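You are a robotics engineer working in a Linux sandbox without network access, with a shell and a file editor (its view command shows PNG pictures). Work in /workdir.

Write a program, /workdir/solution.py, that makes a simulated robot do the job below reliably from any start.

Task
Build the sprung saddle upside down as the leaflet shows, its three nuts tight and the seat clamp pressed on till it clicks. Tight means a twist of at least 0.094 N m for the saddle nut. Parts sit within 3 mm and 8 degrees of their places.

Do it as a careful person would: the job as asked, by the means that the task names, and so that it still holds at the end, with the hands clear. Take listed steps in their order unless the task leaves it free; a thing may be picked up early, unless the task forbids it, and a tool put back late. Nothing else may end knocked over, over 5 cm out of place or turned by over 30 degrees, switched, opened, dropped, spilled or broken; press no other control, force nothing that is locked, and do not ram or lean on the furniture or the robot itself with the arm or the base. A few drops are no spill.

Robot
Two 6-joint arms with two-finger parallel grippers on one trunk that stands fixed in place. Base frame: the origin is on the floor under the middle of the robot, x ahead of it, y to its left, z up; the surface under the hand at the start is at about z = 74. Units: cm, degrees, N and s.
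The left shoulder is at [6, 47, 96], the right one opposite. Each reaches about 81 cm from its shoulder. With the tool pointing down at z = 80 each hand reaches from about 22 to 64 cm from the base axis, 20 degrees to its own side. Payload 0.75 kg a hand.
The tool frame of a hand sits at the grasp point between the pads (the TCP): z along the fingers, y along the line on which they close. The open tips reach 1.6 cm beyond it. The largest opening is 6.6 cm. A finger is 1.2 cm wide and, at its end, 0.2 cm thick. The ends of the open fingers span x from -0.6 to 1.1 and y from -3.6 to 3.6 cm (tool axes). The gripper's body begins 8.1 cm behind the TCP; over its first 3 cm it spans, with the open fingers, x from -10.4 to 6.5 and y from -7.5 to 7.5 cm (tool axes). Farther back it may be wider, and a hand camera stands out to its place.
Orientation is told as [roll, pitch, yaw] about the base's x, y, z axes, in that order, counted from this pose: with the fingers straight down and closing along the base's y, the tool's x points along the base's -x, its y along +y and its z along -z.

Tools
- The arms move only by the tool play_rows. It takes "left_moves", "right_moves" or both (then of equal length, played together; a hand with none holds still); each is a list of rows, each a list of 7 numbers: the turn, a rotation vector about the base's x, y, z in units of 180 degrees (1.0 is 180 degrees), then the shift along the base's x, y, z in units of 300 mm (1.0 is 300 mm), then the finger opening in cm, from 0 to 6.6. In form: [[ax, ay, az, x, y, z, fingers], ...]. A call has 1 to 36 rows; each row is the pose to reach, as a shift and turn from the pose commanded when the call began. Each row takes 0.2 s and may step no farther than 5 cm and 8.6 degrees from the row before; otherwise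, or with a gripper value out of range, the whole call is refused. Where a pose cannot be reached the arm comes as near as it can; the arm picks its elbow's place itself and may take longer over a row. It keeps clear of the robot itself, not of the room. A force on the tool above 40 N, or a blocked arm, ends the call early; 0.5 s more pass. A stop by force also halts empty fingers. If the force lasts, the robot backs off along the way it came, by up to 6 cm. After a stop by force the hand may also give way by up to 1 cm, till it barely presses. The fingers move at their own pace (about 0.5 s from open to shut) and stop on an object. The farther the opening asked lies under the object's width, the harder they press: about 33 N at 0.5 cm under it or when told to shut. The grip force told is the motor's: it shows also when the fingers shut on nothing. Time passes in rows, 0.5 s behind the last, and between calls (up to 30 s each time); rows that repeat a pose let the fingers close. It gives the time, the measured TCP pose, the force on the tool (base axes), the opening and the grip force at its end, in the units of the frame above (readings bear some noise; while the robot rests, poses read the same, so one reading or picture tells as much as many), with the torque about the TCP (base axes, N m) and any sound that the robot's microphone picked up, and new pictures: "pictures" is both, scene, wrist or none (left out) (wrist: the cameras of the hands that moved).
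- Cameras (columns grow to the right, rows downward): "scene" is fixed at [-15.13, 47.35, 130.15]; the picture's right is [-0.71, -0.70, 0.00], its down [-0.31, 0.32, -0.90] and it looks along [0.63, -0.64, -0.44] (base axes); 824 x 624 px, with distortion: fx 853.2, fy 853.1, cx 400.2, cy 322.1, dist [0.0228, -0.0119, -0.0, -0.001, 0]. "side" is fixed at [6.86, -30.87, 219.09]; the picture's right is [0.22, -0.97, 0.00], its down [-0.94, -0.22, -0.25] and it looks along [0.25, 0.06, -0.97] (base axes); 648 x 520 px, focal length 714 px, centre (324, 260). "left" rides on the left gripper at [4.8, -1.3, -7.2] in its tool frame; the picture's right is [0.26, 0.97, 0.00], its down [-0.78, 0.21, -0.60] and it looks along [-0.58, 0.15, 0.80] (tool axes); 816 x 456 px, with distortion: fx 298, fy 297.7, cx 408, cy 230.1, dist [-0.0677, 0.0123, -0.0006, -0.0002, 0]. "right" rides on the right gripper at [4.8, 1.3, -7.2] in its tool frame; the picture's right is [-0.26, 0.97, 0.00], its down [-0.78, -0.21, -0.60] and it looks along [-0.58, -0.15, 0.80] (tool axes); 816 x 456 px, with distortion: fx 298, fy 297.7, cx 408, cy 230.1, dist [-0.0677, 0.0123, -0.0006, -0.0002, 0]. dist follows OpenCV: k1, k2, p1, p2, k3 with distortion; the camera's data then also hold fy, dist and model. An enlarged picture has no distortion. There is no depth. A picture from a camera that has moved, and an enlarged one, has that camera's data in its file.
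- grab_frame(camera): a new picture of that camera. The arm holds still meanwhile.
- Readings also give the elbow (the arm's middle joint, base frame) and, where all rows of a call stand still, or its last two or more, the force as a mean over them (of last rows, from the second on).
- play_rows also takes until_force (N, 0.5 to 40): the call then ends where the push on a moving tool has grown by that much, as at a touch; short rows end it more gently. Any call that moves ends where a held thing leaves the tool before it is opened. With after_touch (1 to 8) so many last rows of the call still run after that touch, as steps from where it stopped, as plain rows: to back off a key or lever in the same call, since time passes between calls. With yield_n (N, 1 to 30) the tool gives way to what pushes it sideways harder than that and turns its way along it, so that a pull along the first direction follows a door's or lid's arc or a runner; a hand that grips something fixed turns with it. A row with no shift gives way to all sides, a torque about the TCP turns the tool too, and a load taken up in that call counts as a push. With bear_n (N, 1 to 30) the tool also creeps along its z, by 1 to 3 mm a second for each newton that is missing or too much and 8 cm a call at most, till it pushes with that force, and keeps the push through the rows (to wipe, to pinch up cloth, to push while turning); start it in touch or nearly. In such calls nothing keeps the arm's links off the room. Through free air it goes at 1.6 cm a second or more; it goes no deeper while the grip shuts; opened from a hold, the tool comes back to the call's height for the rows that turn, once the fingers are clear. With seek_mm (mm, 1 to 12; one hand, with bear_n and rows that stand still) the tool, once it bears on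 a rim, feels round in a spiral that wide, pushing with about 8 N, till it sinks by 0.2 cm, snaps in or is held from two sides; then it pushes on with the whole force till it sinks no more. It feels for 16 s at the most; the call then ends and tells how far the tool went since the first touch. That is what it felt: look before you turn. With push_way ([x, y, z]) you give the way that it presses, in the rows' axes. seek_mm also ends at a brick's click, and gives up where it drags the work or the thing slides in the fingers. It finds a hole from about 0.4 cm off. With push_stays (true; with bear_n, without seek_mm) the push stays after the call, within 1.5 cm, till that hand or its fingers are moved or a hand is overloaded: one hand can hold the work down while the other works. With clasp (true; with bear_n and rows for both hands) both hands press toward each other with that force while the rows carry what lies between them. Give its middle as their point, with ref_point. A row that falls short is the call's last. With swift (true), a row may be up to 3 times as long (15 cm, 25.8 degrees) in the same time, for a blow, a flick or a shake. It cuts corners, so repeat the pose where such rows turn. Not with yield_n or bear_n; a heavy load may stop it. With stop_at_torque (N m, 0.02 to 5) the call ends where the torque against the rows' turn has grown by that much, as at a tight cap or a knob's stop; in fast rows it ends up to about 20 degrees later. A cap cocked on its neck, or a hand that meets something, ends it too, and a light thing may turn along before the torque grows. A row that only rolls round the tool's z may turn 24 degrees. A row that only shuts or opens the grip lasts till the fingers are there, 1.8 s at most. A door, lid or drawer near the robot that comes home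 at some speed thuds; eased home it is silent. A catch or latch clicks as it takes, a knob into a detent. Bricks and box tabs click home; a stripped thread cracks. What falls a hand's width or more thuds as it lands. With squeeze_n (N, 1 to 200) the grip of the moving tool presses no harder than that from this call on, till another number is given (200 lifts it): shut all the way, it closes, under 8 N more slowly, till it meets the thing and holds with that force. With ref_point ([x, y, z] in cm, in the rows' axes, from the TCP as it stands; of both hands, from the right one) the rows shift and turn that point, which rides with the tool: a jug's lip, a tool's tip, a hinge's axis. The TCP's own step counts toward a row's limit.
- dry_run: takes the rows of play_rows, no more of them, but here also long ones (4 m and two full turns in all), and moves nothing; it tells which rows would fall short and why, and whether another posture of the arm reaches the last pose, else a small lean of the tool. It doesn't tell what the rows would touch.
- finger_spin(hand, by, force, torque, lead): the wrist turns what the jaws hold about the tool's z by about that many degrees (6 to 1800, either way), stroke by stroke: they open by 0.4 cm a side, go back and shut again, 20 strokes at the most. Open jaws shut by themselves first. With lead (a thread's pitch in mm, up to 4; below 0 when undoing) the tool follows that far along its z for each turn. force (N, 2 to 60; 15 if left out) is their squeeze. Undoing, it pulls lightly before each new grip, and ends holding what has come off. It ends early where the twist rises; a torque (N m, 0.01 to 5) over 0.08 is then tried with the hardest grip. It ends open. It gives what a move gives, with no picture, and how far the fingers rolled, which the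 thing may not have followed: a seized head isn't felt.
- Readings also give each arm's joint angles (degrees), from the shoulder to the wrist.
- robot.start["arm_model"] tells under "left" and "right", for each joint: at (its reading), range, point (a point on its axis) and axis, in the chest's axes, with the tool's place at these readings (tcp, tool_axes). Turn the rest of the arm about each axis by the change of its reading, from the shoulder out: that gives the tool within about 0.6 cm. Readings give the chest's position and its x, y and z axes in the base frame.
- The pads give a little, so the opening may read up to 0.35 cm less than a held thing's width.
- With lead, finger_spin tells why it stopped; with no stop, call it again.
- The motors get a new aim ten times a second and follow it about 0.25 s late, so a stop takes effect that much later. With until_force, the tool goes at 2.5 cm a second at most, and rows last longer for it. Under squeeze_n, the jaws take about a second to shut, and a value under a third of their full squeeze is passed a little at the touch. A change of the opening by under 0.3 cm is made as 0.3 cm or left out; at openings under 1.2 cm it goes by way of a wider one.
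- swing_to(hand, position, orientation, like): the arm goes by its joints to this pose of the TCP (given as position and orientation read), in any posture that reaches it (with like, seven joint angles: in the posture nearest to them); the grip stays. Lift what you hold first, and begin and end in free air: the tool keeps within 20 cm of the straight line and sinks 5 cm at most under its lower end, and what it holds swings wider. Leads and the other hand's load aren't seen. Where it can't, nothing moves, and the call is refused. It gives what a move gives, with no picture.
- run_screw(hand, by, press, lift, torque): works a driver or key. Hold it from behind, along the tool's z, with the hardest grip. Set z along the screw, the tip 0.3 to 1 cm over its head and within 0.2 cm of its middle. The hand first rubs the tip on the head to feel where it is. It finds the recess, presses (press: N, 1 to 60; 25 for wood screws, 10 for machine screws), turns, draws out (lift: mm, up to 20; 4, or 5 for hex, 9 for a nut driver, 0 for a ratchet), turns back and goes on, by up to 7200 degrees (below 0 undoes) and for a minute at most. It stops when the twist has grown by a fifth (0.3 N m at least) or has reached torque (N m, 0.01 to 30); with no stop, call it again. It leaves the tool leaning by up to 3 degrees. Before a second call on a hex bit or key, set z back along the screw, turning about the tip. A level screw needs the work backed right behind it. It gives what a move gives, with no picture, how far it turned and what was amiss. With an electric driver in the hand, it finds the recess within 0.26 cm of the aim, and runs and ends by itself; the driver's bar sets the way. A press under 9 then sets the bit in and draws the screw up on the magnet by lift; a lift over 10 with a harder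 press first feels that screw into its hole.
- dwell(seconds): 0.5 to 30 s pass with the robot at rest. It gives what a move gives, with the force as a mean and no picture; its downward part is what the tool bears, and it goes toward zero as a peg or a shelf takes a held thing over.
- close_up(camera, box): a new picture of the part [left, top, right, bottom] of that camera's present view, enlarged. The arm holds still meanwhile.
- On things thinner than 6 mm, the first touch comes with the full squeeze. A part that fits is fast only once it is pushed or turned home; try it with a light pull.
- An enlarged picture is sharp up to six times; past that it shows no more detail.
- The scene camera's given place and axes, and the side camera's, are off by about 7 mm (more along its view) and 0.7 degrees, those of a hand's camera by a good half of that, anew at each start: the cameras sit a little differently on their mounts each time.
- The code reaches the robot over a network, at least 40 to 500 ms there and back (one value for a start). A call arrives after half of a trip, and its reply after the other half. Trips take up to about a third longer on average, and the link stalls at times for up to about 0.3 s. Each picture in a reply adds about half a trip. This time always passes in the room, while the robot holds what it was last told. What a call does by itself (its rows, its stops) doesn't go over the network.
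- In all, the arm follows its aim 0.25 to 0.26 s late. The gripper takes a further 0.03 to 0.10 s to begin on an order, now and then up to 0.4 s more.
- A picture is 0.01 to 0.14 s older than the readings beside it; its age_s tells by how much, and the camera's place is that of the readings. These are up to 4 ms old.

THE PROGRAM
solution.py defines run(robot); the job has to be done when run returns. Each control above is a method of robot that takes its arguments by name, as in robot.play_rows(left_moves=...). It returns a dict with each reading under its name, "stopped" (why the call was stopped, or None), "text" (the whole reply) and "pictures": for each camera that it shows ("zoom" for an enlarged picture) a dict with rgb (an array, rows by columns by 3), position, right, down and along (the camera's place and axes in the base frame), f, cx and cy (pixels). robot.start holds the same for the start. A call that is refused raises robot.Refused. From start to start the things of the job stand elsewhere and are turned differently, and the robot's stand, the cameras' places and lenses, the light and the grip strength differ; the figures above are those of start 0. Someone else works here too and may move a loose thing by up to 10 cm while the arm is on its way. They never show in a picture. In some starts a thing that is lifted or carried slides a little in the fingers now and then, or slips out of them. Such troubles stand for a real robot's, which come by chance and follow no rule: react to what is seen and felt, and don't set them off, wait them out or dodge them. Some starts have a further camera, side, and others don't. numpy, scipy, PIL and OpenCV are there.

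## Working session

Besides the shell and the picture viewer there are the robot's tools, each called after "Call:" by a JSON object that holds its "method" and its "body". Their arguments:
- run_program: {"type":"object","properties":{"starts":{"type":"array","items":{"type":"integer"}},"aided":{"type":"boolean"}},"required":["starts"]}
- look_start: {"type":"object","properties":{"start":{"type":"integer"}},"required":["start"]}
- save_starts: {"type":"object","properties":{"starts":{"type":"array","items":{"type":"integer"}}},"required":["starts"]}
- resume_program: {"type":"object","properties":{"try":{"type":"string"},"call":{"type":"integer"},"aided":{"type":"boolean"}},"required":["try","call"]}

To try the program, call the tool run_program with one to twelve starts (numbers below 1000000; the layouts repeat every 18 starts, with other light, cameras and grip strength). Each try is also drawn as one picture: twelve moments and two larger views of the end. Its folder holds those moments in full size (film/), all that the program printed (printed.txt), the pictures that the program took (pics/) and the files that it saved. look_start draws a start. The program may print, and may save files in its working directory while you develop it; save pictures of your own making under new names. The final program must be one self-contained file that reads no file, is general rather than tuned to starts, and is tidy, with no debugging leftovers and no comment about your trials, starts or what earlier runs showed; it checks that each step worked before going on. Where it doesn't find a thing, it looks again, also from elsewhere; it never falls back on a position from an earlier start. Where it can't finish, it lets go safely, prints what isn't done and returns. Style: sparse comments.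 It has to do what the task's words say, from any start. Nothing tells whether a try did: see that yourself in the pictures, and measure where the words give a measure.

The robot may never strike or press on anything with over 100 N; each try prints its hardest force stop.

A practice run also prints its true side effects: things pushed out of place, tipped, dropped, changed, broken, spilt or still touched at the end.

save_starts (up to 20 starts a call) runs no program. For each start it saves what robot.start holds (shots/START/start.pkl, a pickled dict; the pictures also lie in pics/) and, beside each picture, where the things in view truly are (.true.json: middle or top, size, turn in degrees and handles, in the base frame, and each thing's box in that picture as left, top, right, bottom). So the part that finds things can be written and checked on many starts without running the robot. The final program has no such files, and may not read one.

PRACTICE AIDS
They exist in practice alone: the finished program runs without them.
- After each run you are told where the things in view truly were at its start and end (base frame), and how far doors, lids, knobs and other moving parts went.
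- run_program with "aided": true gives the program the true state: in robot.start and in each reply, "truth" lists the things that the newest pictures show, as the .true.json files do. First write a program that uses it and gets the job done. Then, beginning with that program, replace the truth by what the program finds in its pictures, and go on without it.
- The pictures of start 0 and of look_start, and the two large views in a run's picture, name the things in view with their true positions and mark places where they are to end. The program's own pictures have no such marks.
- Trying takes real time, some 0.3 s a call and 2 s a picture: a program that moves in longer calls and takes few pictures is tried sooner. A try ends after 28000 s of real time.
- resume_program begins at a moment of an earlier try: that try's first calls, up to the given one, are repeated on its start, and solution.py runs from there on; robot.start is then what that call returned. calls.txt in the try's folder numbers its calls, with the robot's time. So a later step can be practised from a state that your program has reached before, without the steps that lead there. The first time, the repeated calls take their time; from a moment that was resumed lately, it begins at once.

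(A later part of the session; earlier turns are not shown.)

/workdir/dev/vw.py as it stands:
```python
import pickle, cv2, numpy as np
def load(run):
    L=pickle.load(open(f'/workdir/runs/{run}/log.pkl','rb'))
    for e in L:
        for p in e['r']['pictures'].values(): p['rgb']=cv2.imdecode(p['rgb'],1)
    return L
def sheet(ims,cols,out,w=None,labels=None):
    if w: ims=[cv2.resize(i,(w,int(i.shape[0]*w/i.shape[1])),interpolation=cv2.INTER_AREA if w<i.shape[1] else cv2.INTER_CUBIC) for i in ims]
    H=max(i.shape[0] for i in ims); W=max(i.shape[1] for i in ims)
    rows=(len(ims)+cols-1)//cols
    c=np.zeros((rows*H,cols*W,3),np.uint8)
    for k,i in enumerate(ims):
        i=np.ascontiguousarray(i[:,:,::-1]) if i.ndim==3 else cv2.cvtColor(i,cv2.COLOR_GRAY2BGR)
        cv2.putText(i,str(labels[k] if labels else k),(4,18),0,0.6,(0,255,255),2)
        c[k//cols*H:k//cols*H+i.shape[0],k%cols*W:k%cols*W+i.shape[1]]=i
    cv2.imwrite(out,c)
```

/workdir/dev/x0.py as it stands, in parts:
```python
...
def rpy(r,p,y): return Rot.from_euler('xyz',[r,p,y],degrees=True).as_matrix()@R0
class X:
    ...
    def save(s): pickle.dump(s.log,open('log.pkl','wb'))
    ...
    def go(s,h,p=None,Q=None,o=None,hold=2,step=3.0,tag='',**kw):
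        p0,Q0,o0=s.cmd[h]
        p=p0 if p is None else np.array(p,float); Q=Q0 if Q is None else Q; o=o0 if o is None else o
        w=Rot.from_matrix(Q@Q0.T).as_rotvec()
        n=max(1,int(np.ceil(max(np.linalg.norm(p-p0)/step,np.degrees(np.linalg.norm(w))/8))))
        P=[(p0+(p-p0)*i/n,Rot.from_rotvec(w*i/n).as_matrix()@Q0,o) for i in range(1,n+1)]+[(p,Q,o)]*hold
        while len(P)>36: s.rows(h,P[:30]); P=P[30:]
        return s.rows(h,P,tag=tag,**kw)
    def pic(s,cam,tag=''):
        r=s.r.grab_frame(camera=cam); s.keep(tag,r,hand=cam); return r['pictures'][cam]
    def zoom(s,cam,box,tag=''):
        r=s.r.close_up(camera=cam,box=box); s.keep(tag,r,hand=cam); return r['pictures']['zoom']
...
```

```bash
cd /workdir/dev; cat > kin0.py <<'E'
import numpy as np
from scipy.spatial.transform import Rotation as Rot
L1,L2,L3,E0=30.58,30.0,19.98,np.radians(78.77)
def rx(a): c,s=np.cos(a),np.sin(a); return np.array([[1,0,0],[0,c,-s],[0,s,c]])
def ry(a): c,s=np.cos(a),np.sin(a); return np.array([[c,0,s],[0,1,0],[-s,0,c]])
def rz(a): c,s=np.cos(a),np.sin(a); return np.array([[c,-s,0],[s,c,0],[0,0,1]])
TOOL=np.array([[0,0,1.],[0,1,0],[-1,0,0]])
def base(h): return np.array([6,47. if h=='left' else -47.,96])
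def fk(h,q):
    q=np.radians(q); A=rz(q[0]); B=A@ry(q[1]-E0); C=A@ry(q[1]+q[2]-np.pi/2); D=C@rx(q[3])@ry(q[4])@rx(q[5])
    return base(h)+L1*B[:,0]+L2*C[:,0]+L3*D[:,0], D@TOOL
def ik(h,p,Q):
    w=p-L3*Q[:,2]-base(h); a=np.arctan2(w[1],w[0]); r=np.hypot(w[0],w[1]); d=np.hypot(r,w[2])
    e1=np.arctan2(w[2],r)+np.arccos((L1**2+d*d-L2**2)/(2*L1*d)); e2=np.arctan2(w[2],r)-np.arccos((L2**2+d*d-L1**2)/(2*L2*d))
    M=(rz(a)@ry(-e2)).T@Q@TOOL.T
    return np.degrees([a,E0-e1,np.pi/2-e2-(E0-e1),np.arctan2(M[1,0],-M[2,0]),np.arccos(M[0,0]),np.arctan2(M[0,1],M[0,2])])
def jr(h,r):
    q=np.array(r[h+'_joint angles'])[[0,1,3,4,5,6]]; 
    if h=='left': q[[0,3,5]]*=-1
    return q
E
cat > /tmp/a.py <<'E'
import sys; sys.path.insert(0,'/workdir/dev')
from kin0 import *; from vw import *; from x0 import rpy
np.set_printoptions(precision=2,suppress=True,linewidth=200)
L=load('003_start0')
for e in L[:40:5]:
    r=e['r']
    if 'left_position' not in r: continue
    for h in('left','right'):
        p,Q=np.array(r[h+'_position']),rpy(*r[h+'_orientation'])
        print(h,ik(h,p,Q)-jr(h,r))
L=load('004_start1'); h='right'
for e in L[2:21]+L[-9:]:
    r=e['r']; p,Q=np.array(r[h+'_position']),rpy(*r[h+'_orientation'])
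    qc=ik(h,*e['cmd'][h][:2]); q=ik(h,p,Q); print(qc[:5],q-qc)
E
python3 /tmp/a.py
```

```text
left [-0.05 -0.09  0.14 -0.   -0.12 -0.05]
right [ 0.07 -0.03 -0.07 -0.05  0.06  0.06]
left [-0.06  0.01 -0.04 -0.01 -0.01 -0.05]
right [-0.04  0.02 -0.04 -0.04  0.1   0.03]
left [ 0.    0.05 -0.05  0.07  0.03  0.02]
right [-0.   -0.05 -0.02 -0.02 -0.01  0.05]
left [-0.05 -0.02 -0.02  0.04  0.03 -0.13]
right [ 0.06  0.02  0.02 -0.11  0.05  0.08]
[35.94 28.66 68.02  0.   83.33] [ 0.18 -0.12  1.25 -0.02 -0.13 -0.02]
[35.94 28.66 68.02  0.   83.33] [ 0.14  0.14  0.82  0.01 -0.09  0.04]
[35.94 28.66 68.02  0.   83.33] [ 0.12  0.22  0.66  0.01 -0.02  0.02]
[35.94 28.66 68.02  0.   83.33] [ 0.09  0.26  0.62  0.01 -0.03 -0.01]
[35.81 29.02 67.41  0.   83.57] [ 0.07  0.24  0.8   0.03 -0.32 -0.03]
[35.67 29.38 66.81  0.   83.81] [ 0.12  0.17  0.86 -0.03 -0.4   0.02]
[35.54 29.75 66.19  0.   84.06] [ 0.13  0.19  0.85  0.02 -0.32  0.02]
[35.47 29.94 65.88  0.   84.18] [ 0.14  0.3   0.67  0.02 -0.25  0.04]
[35.4  30.12 65.57  0.   84.31] [ 0.1   0.16  0.89 -0.04 -0.41 -0.1 ]
[35.34 30.31 65.25  0.   84.44] [ 0.13  0.16  0.8  -0.04 -0.33 -0.07]
[35.27 30.5  64.94  0.   84.56] [ 0.15  0.14  0.8   0.02 -0.22 -0.05]
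[35.34 30.31 65.25  0.   84.44] [ 0.09  0.34  0.45  0.02 -0.07 -0.11]
[35.4  30.12 65.57  0.   84.31] [ 0.02  0.55  0.13  0.02  0.04 -0.18]
[35.47 29.94 65.88  0.   84.18] [-0.04  0.72 -0.02 -0.    0.16 -0.24]
[35.54 29.75 66.19  0.   84.06] [-0.14  0.88  0.06  0.03  0.15 -0.35]
[35.67 29.38 66.81  0.   83.81] [-0.18  1.23  0.07  0.04  0.14 -0.4 ]
[35.81 29.02 67.41  0.   83.57] [-0.19  1.62  0.    0.05  0.18 -0.41]
[35.87 28.84 67.72  0.   83.45] [-0.2   1.85 -0.17  0.03  0.26 -0.42]
[35.94 28.66 68.02  0.   83.33] [-0.24  1.99 -0.19  0.01  0.27 -0.46]
[35.94 28.66 68.02  0.   83.33] [-0.01  1.72  0.2   0.05  0.03 -0.13]
[38.85 21.12 74.34  0.   84.54] [-0.19  2.6  -0.03  0.04 -0.43 -0.41]
[38.85 21.12 74.34  0.   84.54] [-0.05  2.06  0.48  0.01 -0.12 -0.28]
[35.94 28.66 68.02  0.   83.33] [ 0.17 -0.02  1.1   0.02  0.14  0.06]
[35.94 28.66 68.02  0.   83.33] [ 0.05  1.02  0.44 -0.   -0.11 -0.06]
[29.6  32.71 68.9   0.   78.39] [0.19 0.05 0.38 0.08 0.1  0.07]
[29.6  32.71 68.9   0.   78.39] [-0.01  1.15  0.55  0.08 -0.13 -0.23]
[35.94 28.66 68.02  0.   83.33] [-0.25  2.67  1.04  0.04 -0.55 -0.5 ]
[35.94 28.66 68.02  0.   83.33] [-0.14  2.16  0.43  0.03 -0.15 -0.27]
```

```bash
cd /workdir; cat > solution.py <<'E'
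import sys,os,time; sys.path.insert(0,'/workdir/dev')
from x0 import *
def run(robot):
    x=X(robot); T={}
    for t in robot.start['truth']: T.setdefault(t['name'],[]).append(t)
    S=np.array(T['saddle top'][0]['centre']); S[2]=0
    x.go('left',[30,35,104],rpy(0,0,0))
    h='right'
    def zoomat(cam,P,z,tag):
        p=x.last_pic[cam]; d=np.array(P)-p['position']; u=p['cx']+p['f']*(d@p['right'])/(d@p['along']); v=p['cy']+p['f']*(d@p['down'])/(d@p['along'])
        H,W=p['rgb'].shape[:2]; w,hh=W/z/2,H/z/2; u=np.clip(u,w,W-w); v=np.clip(v,hh,H-hh)
        x.zoom(cam,[int(u-w),int(v-hh),int(u+w),int(v+hh)],tag)
    x.last_pic=dict(robot.start['pictures'])
    for p,a in [([-4,0,96],(0,0,0)),([3,0,94],(0,15,0)),([-8,0,94],(0,15,0)),([-2,-3,94],(0,0,80)),([-2,3,94],(0,0,-80)),([-2,-6,94],(0,0,45)),([0,6,94],(0,0,-45)),([-2,0,96],(0,0,-120)),([-2,0,96],(0,0,150))]:
        x.go(h,S+p,rpy(*a),6.6); x.pic(h,'view'); x.zoom(h,[204,0,612,228],'viewz')
    x.go(h,[36,-35,100],rpy(0,0,0))
    for name,z,dz in(('rail frame',1.7,15),('seat clamp',4,11)):
        C=np.array(T[name][0]['centre'])
        for yaw,pitch in((0,15),(80,10),(-80,10),(-150,0),(150,0),(0,-15)):
            Q=rpy(0,0,yaw)@Rot.from_euler('y',-pitch,degrees=True).as_matrix()
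            x.go(h,C+[0,0,dz]-Q[:,0]*0,Q,6.6); x.last_pic[h]=x.pic(h,name); zoomat(h,C,z,name+'z')
    x.go(h,[30,-20,108],rpy(0,0,0))
    for cam in('scene','side'):
        zoomat(cam,T['rail frame'][0]['centre'],5,cam+'z'); zoomat(cam,T['seat clamp'][0]['centre'],6,cam+'z'); zoomat(cam,S+[0,0,80],3.5,cam+'z')
    x.save()
E
```

```text
(no output)
```

Call:
{"method": "run_program", "body": {"starts": [0,15], "aided": true}}

```text
start 0: the program ran to its end; ended at 80 s after 72 calls; force stops 0; side effects: none; picture: runs/005_start0/film.png
truly, at the start (base frame, cm): spring cushion middle [56.8, 17.6, 74.4], turned 20.0 degrees; coil spring middle [37.9, 12.9, 76.5], turned 81.0 degrees; saddle washer middle [41.0, 7.0, 75.8], turned -90.0 degrees; spring cushion middle [46.1, -0.2, 75.3], turned 178.0 degrees; coil spring middle [53.6, -2.2, 77.4], turned -112.0 degrees; saddle washer middle [41.0, 1.5, 75.8], turned -90.0 degrees; nose spacer middle [29.6, 1.1, 76.4], turned 64.0 degrees; rail frame middle [43.1, -55.3, 75.2], turned -15.0 degrees; saddle nut middle [34.0, 7.0, 76.0], turned -90.0 degrees; saddle nut middle [34.0, 1.5, 76.0], turned -90.0 degrees; saddle nut middle [34.0, -4.0, 76.0], turned -90.0 degrees; seat clamp middle [38.4, -37.5, 76.3], turned 100.0 degrees; saddle top middle [44.1, -21.0, 80.5], turned -90.0 degrees; saddle board middle [44.5, -22.0, 76.4], turned -90.0 degrees
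truly, at the end (base frame, cm): spring cushion middle [56.8, 17.6, 74.4], turned 20.0 degrees; coil spring middle [37.9, 12.9, 76.5], turned 81.0 degrees; saddle washer middle [41.0, 7.0, 75.8], turned -90.0 degrees; spring cushion middle [46.1, -0.2, 75.3], turned 178.0 degrees; coil spring middle [53.6, -2.2, 77.4], turned -112.0 degrees; saddle washer middle [41.0, 1.5, 75.8], turned -90.0 degrees; nose spacer middle [29.6, 1.1, 76.4], turned 64.0 degrees; rail frame middle [43.1, -55.3, 75.2], turned -15.0 degrees; saddle nut middle [34.0, 7.0, 76.0], turned -90.0 degrees; saddle nut middle [34.0, 1.5, 76.0], turned -90.0 degrees; saddle nut middle [34.0, -4.0, 76.0], turned -90.0 degrees; seat clamp middle [38.4, -37.5, 76.3], turned 100.0 degrees; saddle top middle [44.1, -21.0, 80.5], turned -90.0 degrees; saddle board middle [44.5, -22.0, 76.4], turned -90.0 degrees; saddle leaflet middle [75.2, -13.7, 87.3], turned -82.0 degrees

start 15: the program ran to its end; ended at 69 s after 72 calls; force stops 0; side effects: none; picture: runs/005_start15/film.png
truly, at the start (base frame, cm): spring cushion middle [51.2, 13.4, 75.3], turned 70.0 degrees; coil spring middle [47.5, 24.8, 76.5], turned -156.0 degrees; saddle washer middle [36.0, 12.0, 75.8], turned -90.0 degrees; spring cushion middle [41.7, 3.7, 75.3], turned 1.0 degrees; coil spring middle [50.2, -0.1, 77.4], turned -166.0 degrees; saddle washer middle [36.0, 6.5, 75.8], turned -90.0 degrees; nose spacer middle [32.3, 1.0, 76.4], turned -113.0 degrees; rail frame middle [43.4, -50.8, 74.9], turned -12.0 degrees; saddle nut middle [29.0, 12.0, 76.0], turned -90.0 degrees; saddle nut middle [29.0, 6.5, 76.0], turned -90.0 degrees; saddle nut middle [29.0, 1.0, 76.0], turned -90.0 degrees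; seat clamp middle [29.5, -29.5, 76.6], turned -90.0 degrees; saddle top middle [39.1, -16.0, 80.5], turned -90.0 degrees; saddle board middle [39.5, -17.0, 76.4], turned -90.0 degrees
truly, at the end (base frame, cm): spring cushion middle [51.2, 13.4, 75.3], turned 70.0 degrees; coil spring middle [47.5, 24.8, 76.5], turned -156.0 degrees; saddle washer middle [36.0, 12.0, 75.8], turned -90.0 degrees; spring cushion middle [41.7, 3.7, 75.3], turned 1.0 degrees; coil spring middle [50.2, -0.1, 77.4], turned -166.0 degrees; saddle washer middle [36.0, 6.5, 75.8], turned -90.0 degrees; nose spacer middle [32.3, 1.0, 76.4], turned -113.0 degrees; rail frame middle [43.4, -50.8, 74.9], turned -12.0 degrees; saddle nut middle [29.0, 12.0, 76.0], turned -90.0 degrees; saddle nut middle [29.0, 6.5, 76.0], turned -90.0 degrees; saddle nut middle [29.0, 1.0, 76.0], turned -90.0 degrees; seat clamp middle [29.5, -29.5, 76.6], turned -90.0 degrees; saddle top middle [39.1, -16.0, 80.5], turned -90.0 degrees; saddle board middle [39.5, -17.0, 76.4], turned -90.0 degrees; saddle leaflet middle [70.0, -13.9, 87.3], turned -100.0 degrees
```

```bash
cd /workdir/dev; python3 -c "
from vw import *
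P=[];N=[]
for run in('005_start0','005_start15'):
  L=load(run)
  for i,e in enumerate(L):
    if e['tag']=='seat clampz': P.append(e['r']['pictures']['zoom']['rgb']); N.append(run[4:]+' %d'%i)
sheet(P,3,'/tmp/a.png',w=544,labels=N)
"
```

```text
(no output)
```

View /tmp/a.png

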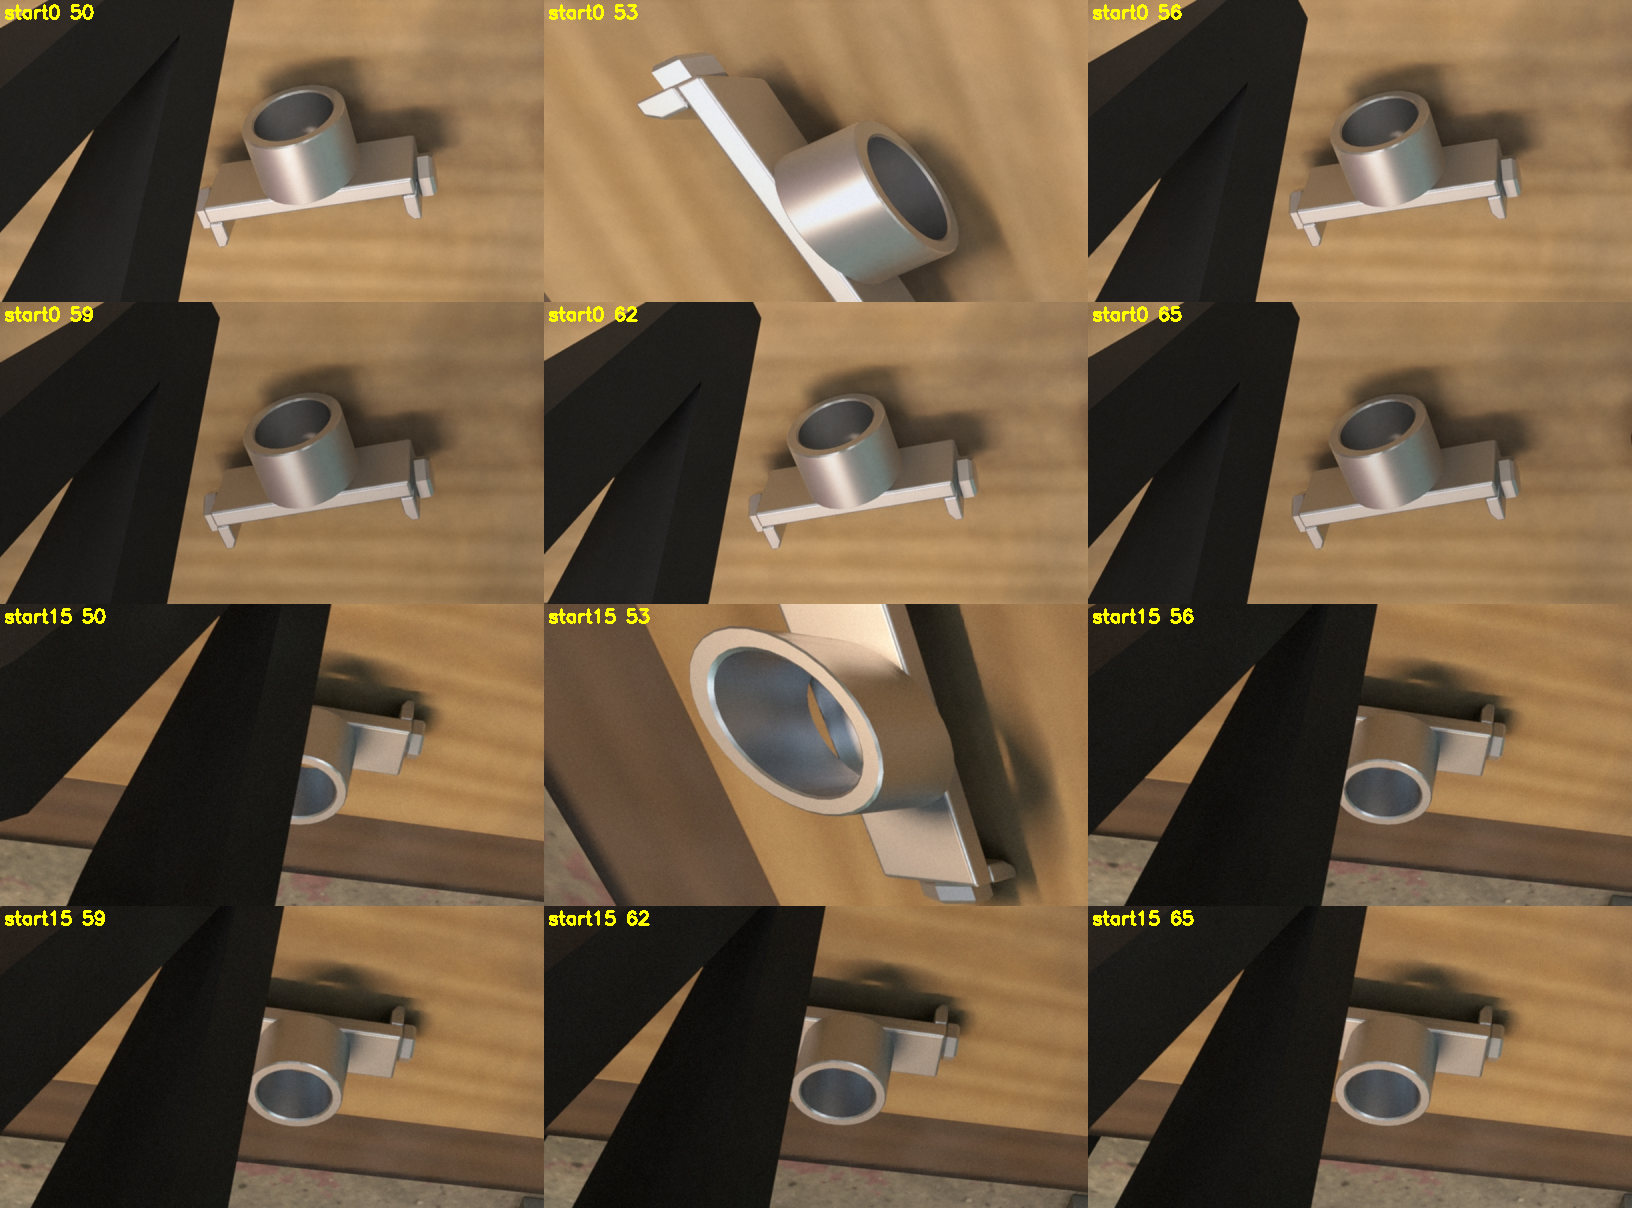

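```bash
cd /workdir/dev; python3 -c "
from vw import *
P=[];N=[]
for run in('005_start0','005_start15'):
  L=load(run)
  for i,e in enumerate(L):
    if e['tag'] in('rail framez',) and run[-1]=='0' : P.append(e['r']['pictures']['zoom']['rgb']); N.append(run[4:]+' %d'%i)
    if e['tag'] in('rail frame',): print(L[i-1]['r']['right_joint angles'],L[i-1]['r']['stopped'])
sheet(P,2,'/tmp/a.png',labels=N)
P=[];N=[]
for run in('005_start0','005_start15'):
  L=load(run)
  for i,e in enumerate(L):
    if e['tag'] in('sidez','scenez') and i not in(69,72): P.append(e['r']['pictures']['zoom']['rgb']); N.append(run[4:]+' %d'%i)
sheet(P,4,'/tmp/b.png',w=450,labels=N)
"
```

```text
[8.5, 16.0, 0.0, 108.7, -4.3, 41.3, 151.0] None
[2.9, 21.8, 0.0, 99.4, 11.1, 57.0, 56.8] None
[9.2, 20.0, 0.0, 103.4, -6.8, 50.3, 175.3] None
[9.1, 20.0, 0.0, 103.3, -6.3, 50.4, 175.3] None
[8.8, 20.0, 0.0, 103.3, -5.9, 50.4, 175.3] None
[8.6, 20.0, 0.0, 103.1, -5.7, 50.9, 175.3] None
[24.7, 14.5, 0.0, 113.1, -10.3, 41.1, 162.3] None
[17.1, 16.9, 0.0, 107.4, 10.8, 51.5, 61.2] None
[24.1, 16.5, 0.0, 108.9, -8.8, 48.8, 175.0] None
[24.1, 16.5, 0.0, 108.6, -8.7, 49.0, 175.4] None
[23.9, 16.5, 0.0, 108.5, -8.5, 49.1, 175.7] None
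[23.3, 16.5, 0.0, 108.1, -7.6, 49.5, 175.3] None
```

View /tmp/a.png

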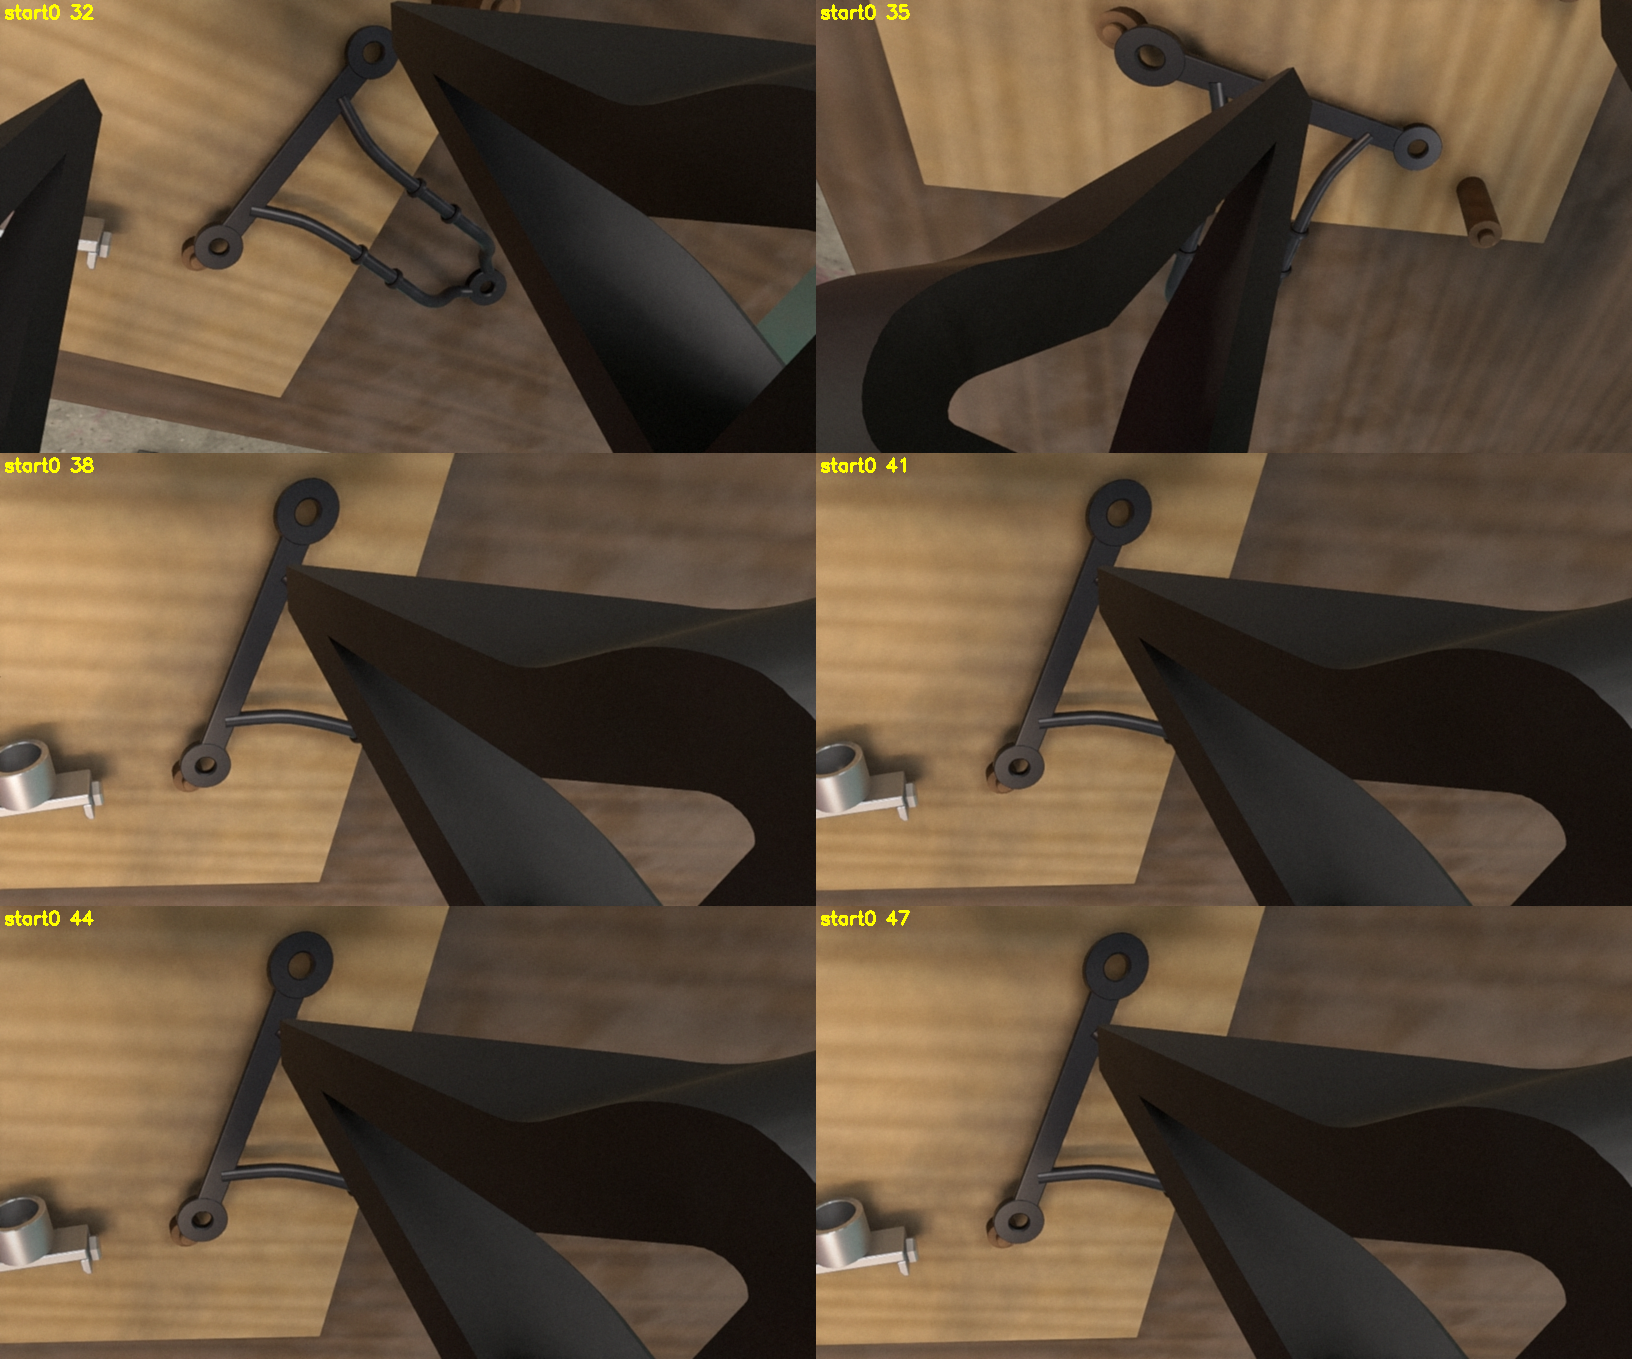

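View /tmp/b.png

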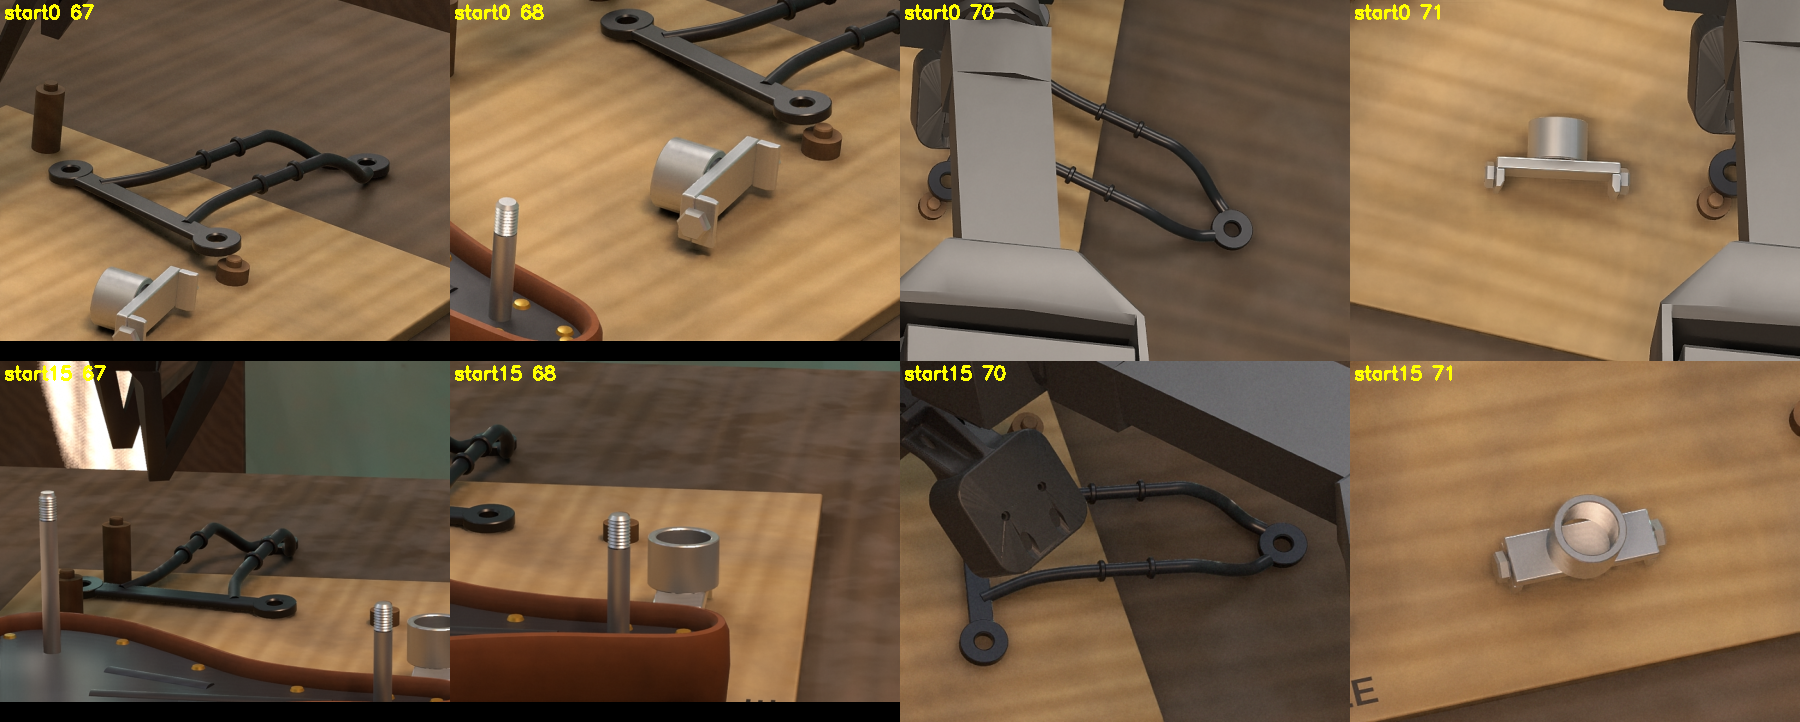

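```bash
cd /workdir/dev; cat > cam0.py <<'E'
import numpy as np, cv2
from scipy.spatial.transform import Rotation as Rot
class V:
    def __init__(s,p):
        s.rgb=p['rgb']; s.t=np.array(p['position'],float)
        R=np.column_stack([p['right'],p['down'],p['along']]); U,_,W=np.linalg.svd(R); s.R=U@W
        s.f=np.array([p['f'],p.get('fy',p['f'])]); s.c=np.array([p['cx'],p['cy']]); s.k=np.array(p['dist'] if p.get('dist') is not None else np.zeros(5),float)
        s.R0,s.t0=s.R.copy(),s.t.copy()
    def cam(s,Y):
        x=Y[...,:2]/Y[...,2:]; r=(x*x).sum(-1,keepdims=True); k=s.k
        d=x*(1+k[0]*r+k[1]*r*r)
        xy=x[...,0]*x[...,1]
        d=d+np.stack([2*k[2]*xy+k[3]*(r[...,0]+2*x[...,0]**2),k[2]*(r[...,0]+2*x[...,1]**2)+2*k[3]*xy],-1)
        return d*s.f+s.c
    def px(s,X,d=None):
        R,t=s.pose(d); return s.cam((np.asarray(X,float)-t)@R)
    def pose(s,d):
        if d is None: return s.R,s.t
        return Rot.from_rotvec(d[:3]).as_matrix()@s.R, s.t+d[3:6]
    def ray(s,uv):
        uv=np.asarray(uv,float); x=(uv-s.c)/s.f
        for _ in range(20): x=x+(uv-s.cam(np.concatenate([x,np.ones(x.shape[:-1]+(1,))],-1)))/s.f
        return np.concatenate([x,np.ones(x.shape[:-1]+(1,))],-1)@s.R.T
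    def atz(s,uv,z):
        d=s.ray(uv); return s.t+d*((z-s.t[2])/d[...,2:])
def rivets(rgb,r):
    f=rgb.astype(np.float32); g=(f[...,0]+f[...,1])/2-f[...,2]*0.5
    y=np.clip(f[...,1]-0.6*f[...,2],0,None)
    k=int(r*3)|1; th=cv2.morphologyEx(f[...,1],cv2.MORPH_TOPHAT,cv2.getStructuringElement(cv2.MORPH_ELLIPSE,(k,k)))
    ye=f[...,0]-f[...,2]
    m=((th>25)&(ye>25)&(f[...,1]>0.68*f[...,0])).astype(np.uint8)
    m=cv2.morphologyEx(m,cv2.MORPH_CLOSE,np.ones((3,3),np.uint8))
    n,l,st,c=cv2.connectedComponentsWithStats(m); out=[]
    for i in range(1,n):
        if 0.25*np.pi*r*r<st[i,4]<3*np.pi*r*r and max(st[i,2:4])<2*min(st[i,2:4]): out.append(c[i])
    return np.array(out).reshape(-1,2)
E
cat > /tmp/a.py <<'E'
import sys; sys.path.insert(0,'/workdir/dev')
from cam0 import *; from vw import *
np.set_printoptions(precision=2,suppress=True,linewidth=200)
L=load('005_start0'); P=[]
for i,e in enumerate(L):
    if e['tag']=='viewz':
        v=V(e['r']['pictures']['zoom']); im=v.rgb.copy()
        for c in rivets(v.rgb,6): cv2.circle(im,tuple(int(a) for a in c),12,(0,255,0),1)
        P.append(im); print(i,v.f,v.c,v.rgb.shape)
sheet(P[:6],2,'/tmp/a.png')
E
python3 /tmp/a.py
```

```text
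4 [553.7 553.7] [407.7 456.3] (453, 816, 3)
7 [553.7 553.7] [407.7 456.3] (453, 816, 3)
10 [553.7 553.7] [407.7 456.3] (453, 816, 3)
13 [553.7 553.7] [407.7 456.3] (453, 816, 3)
16 [553.7 553.7] [407.7 456.3] (453, 816, 3)
19 [553.7 553.7] [407.7 456.3] (453, 816, 3)
22 [553.7 553.7] [407.7 456.3] (453, 816, 3)
25 [553.7 553.7] [407.7 456.3] (453, 816, 3)
28 [553.7 553.7] [407.7 456.3] (453, 816, 3)
```

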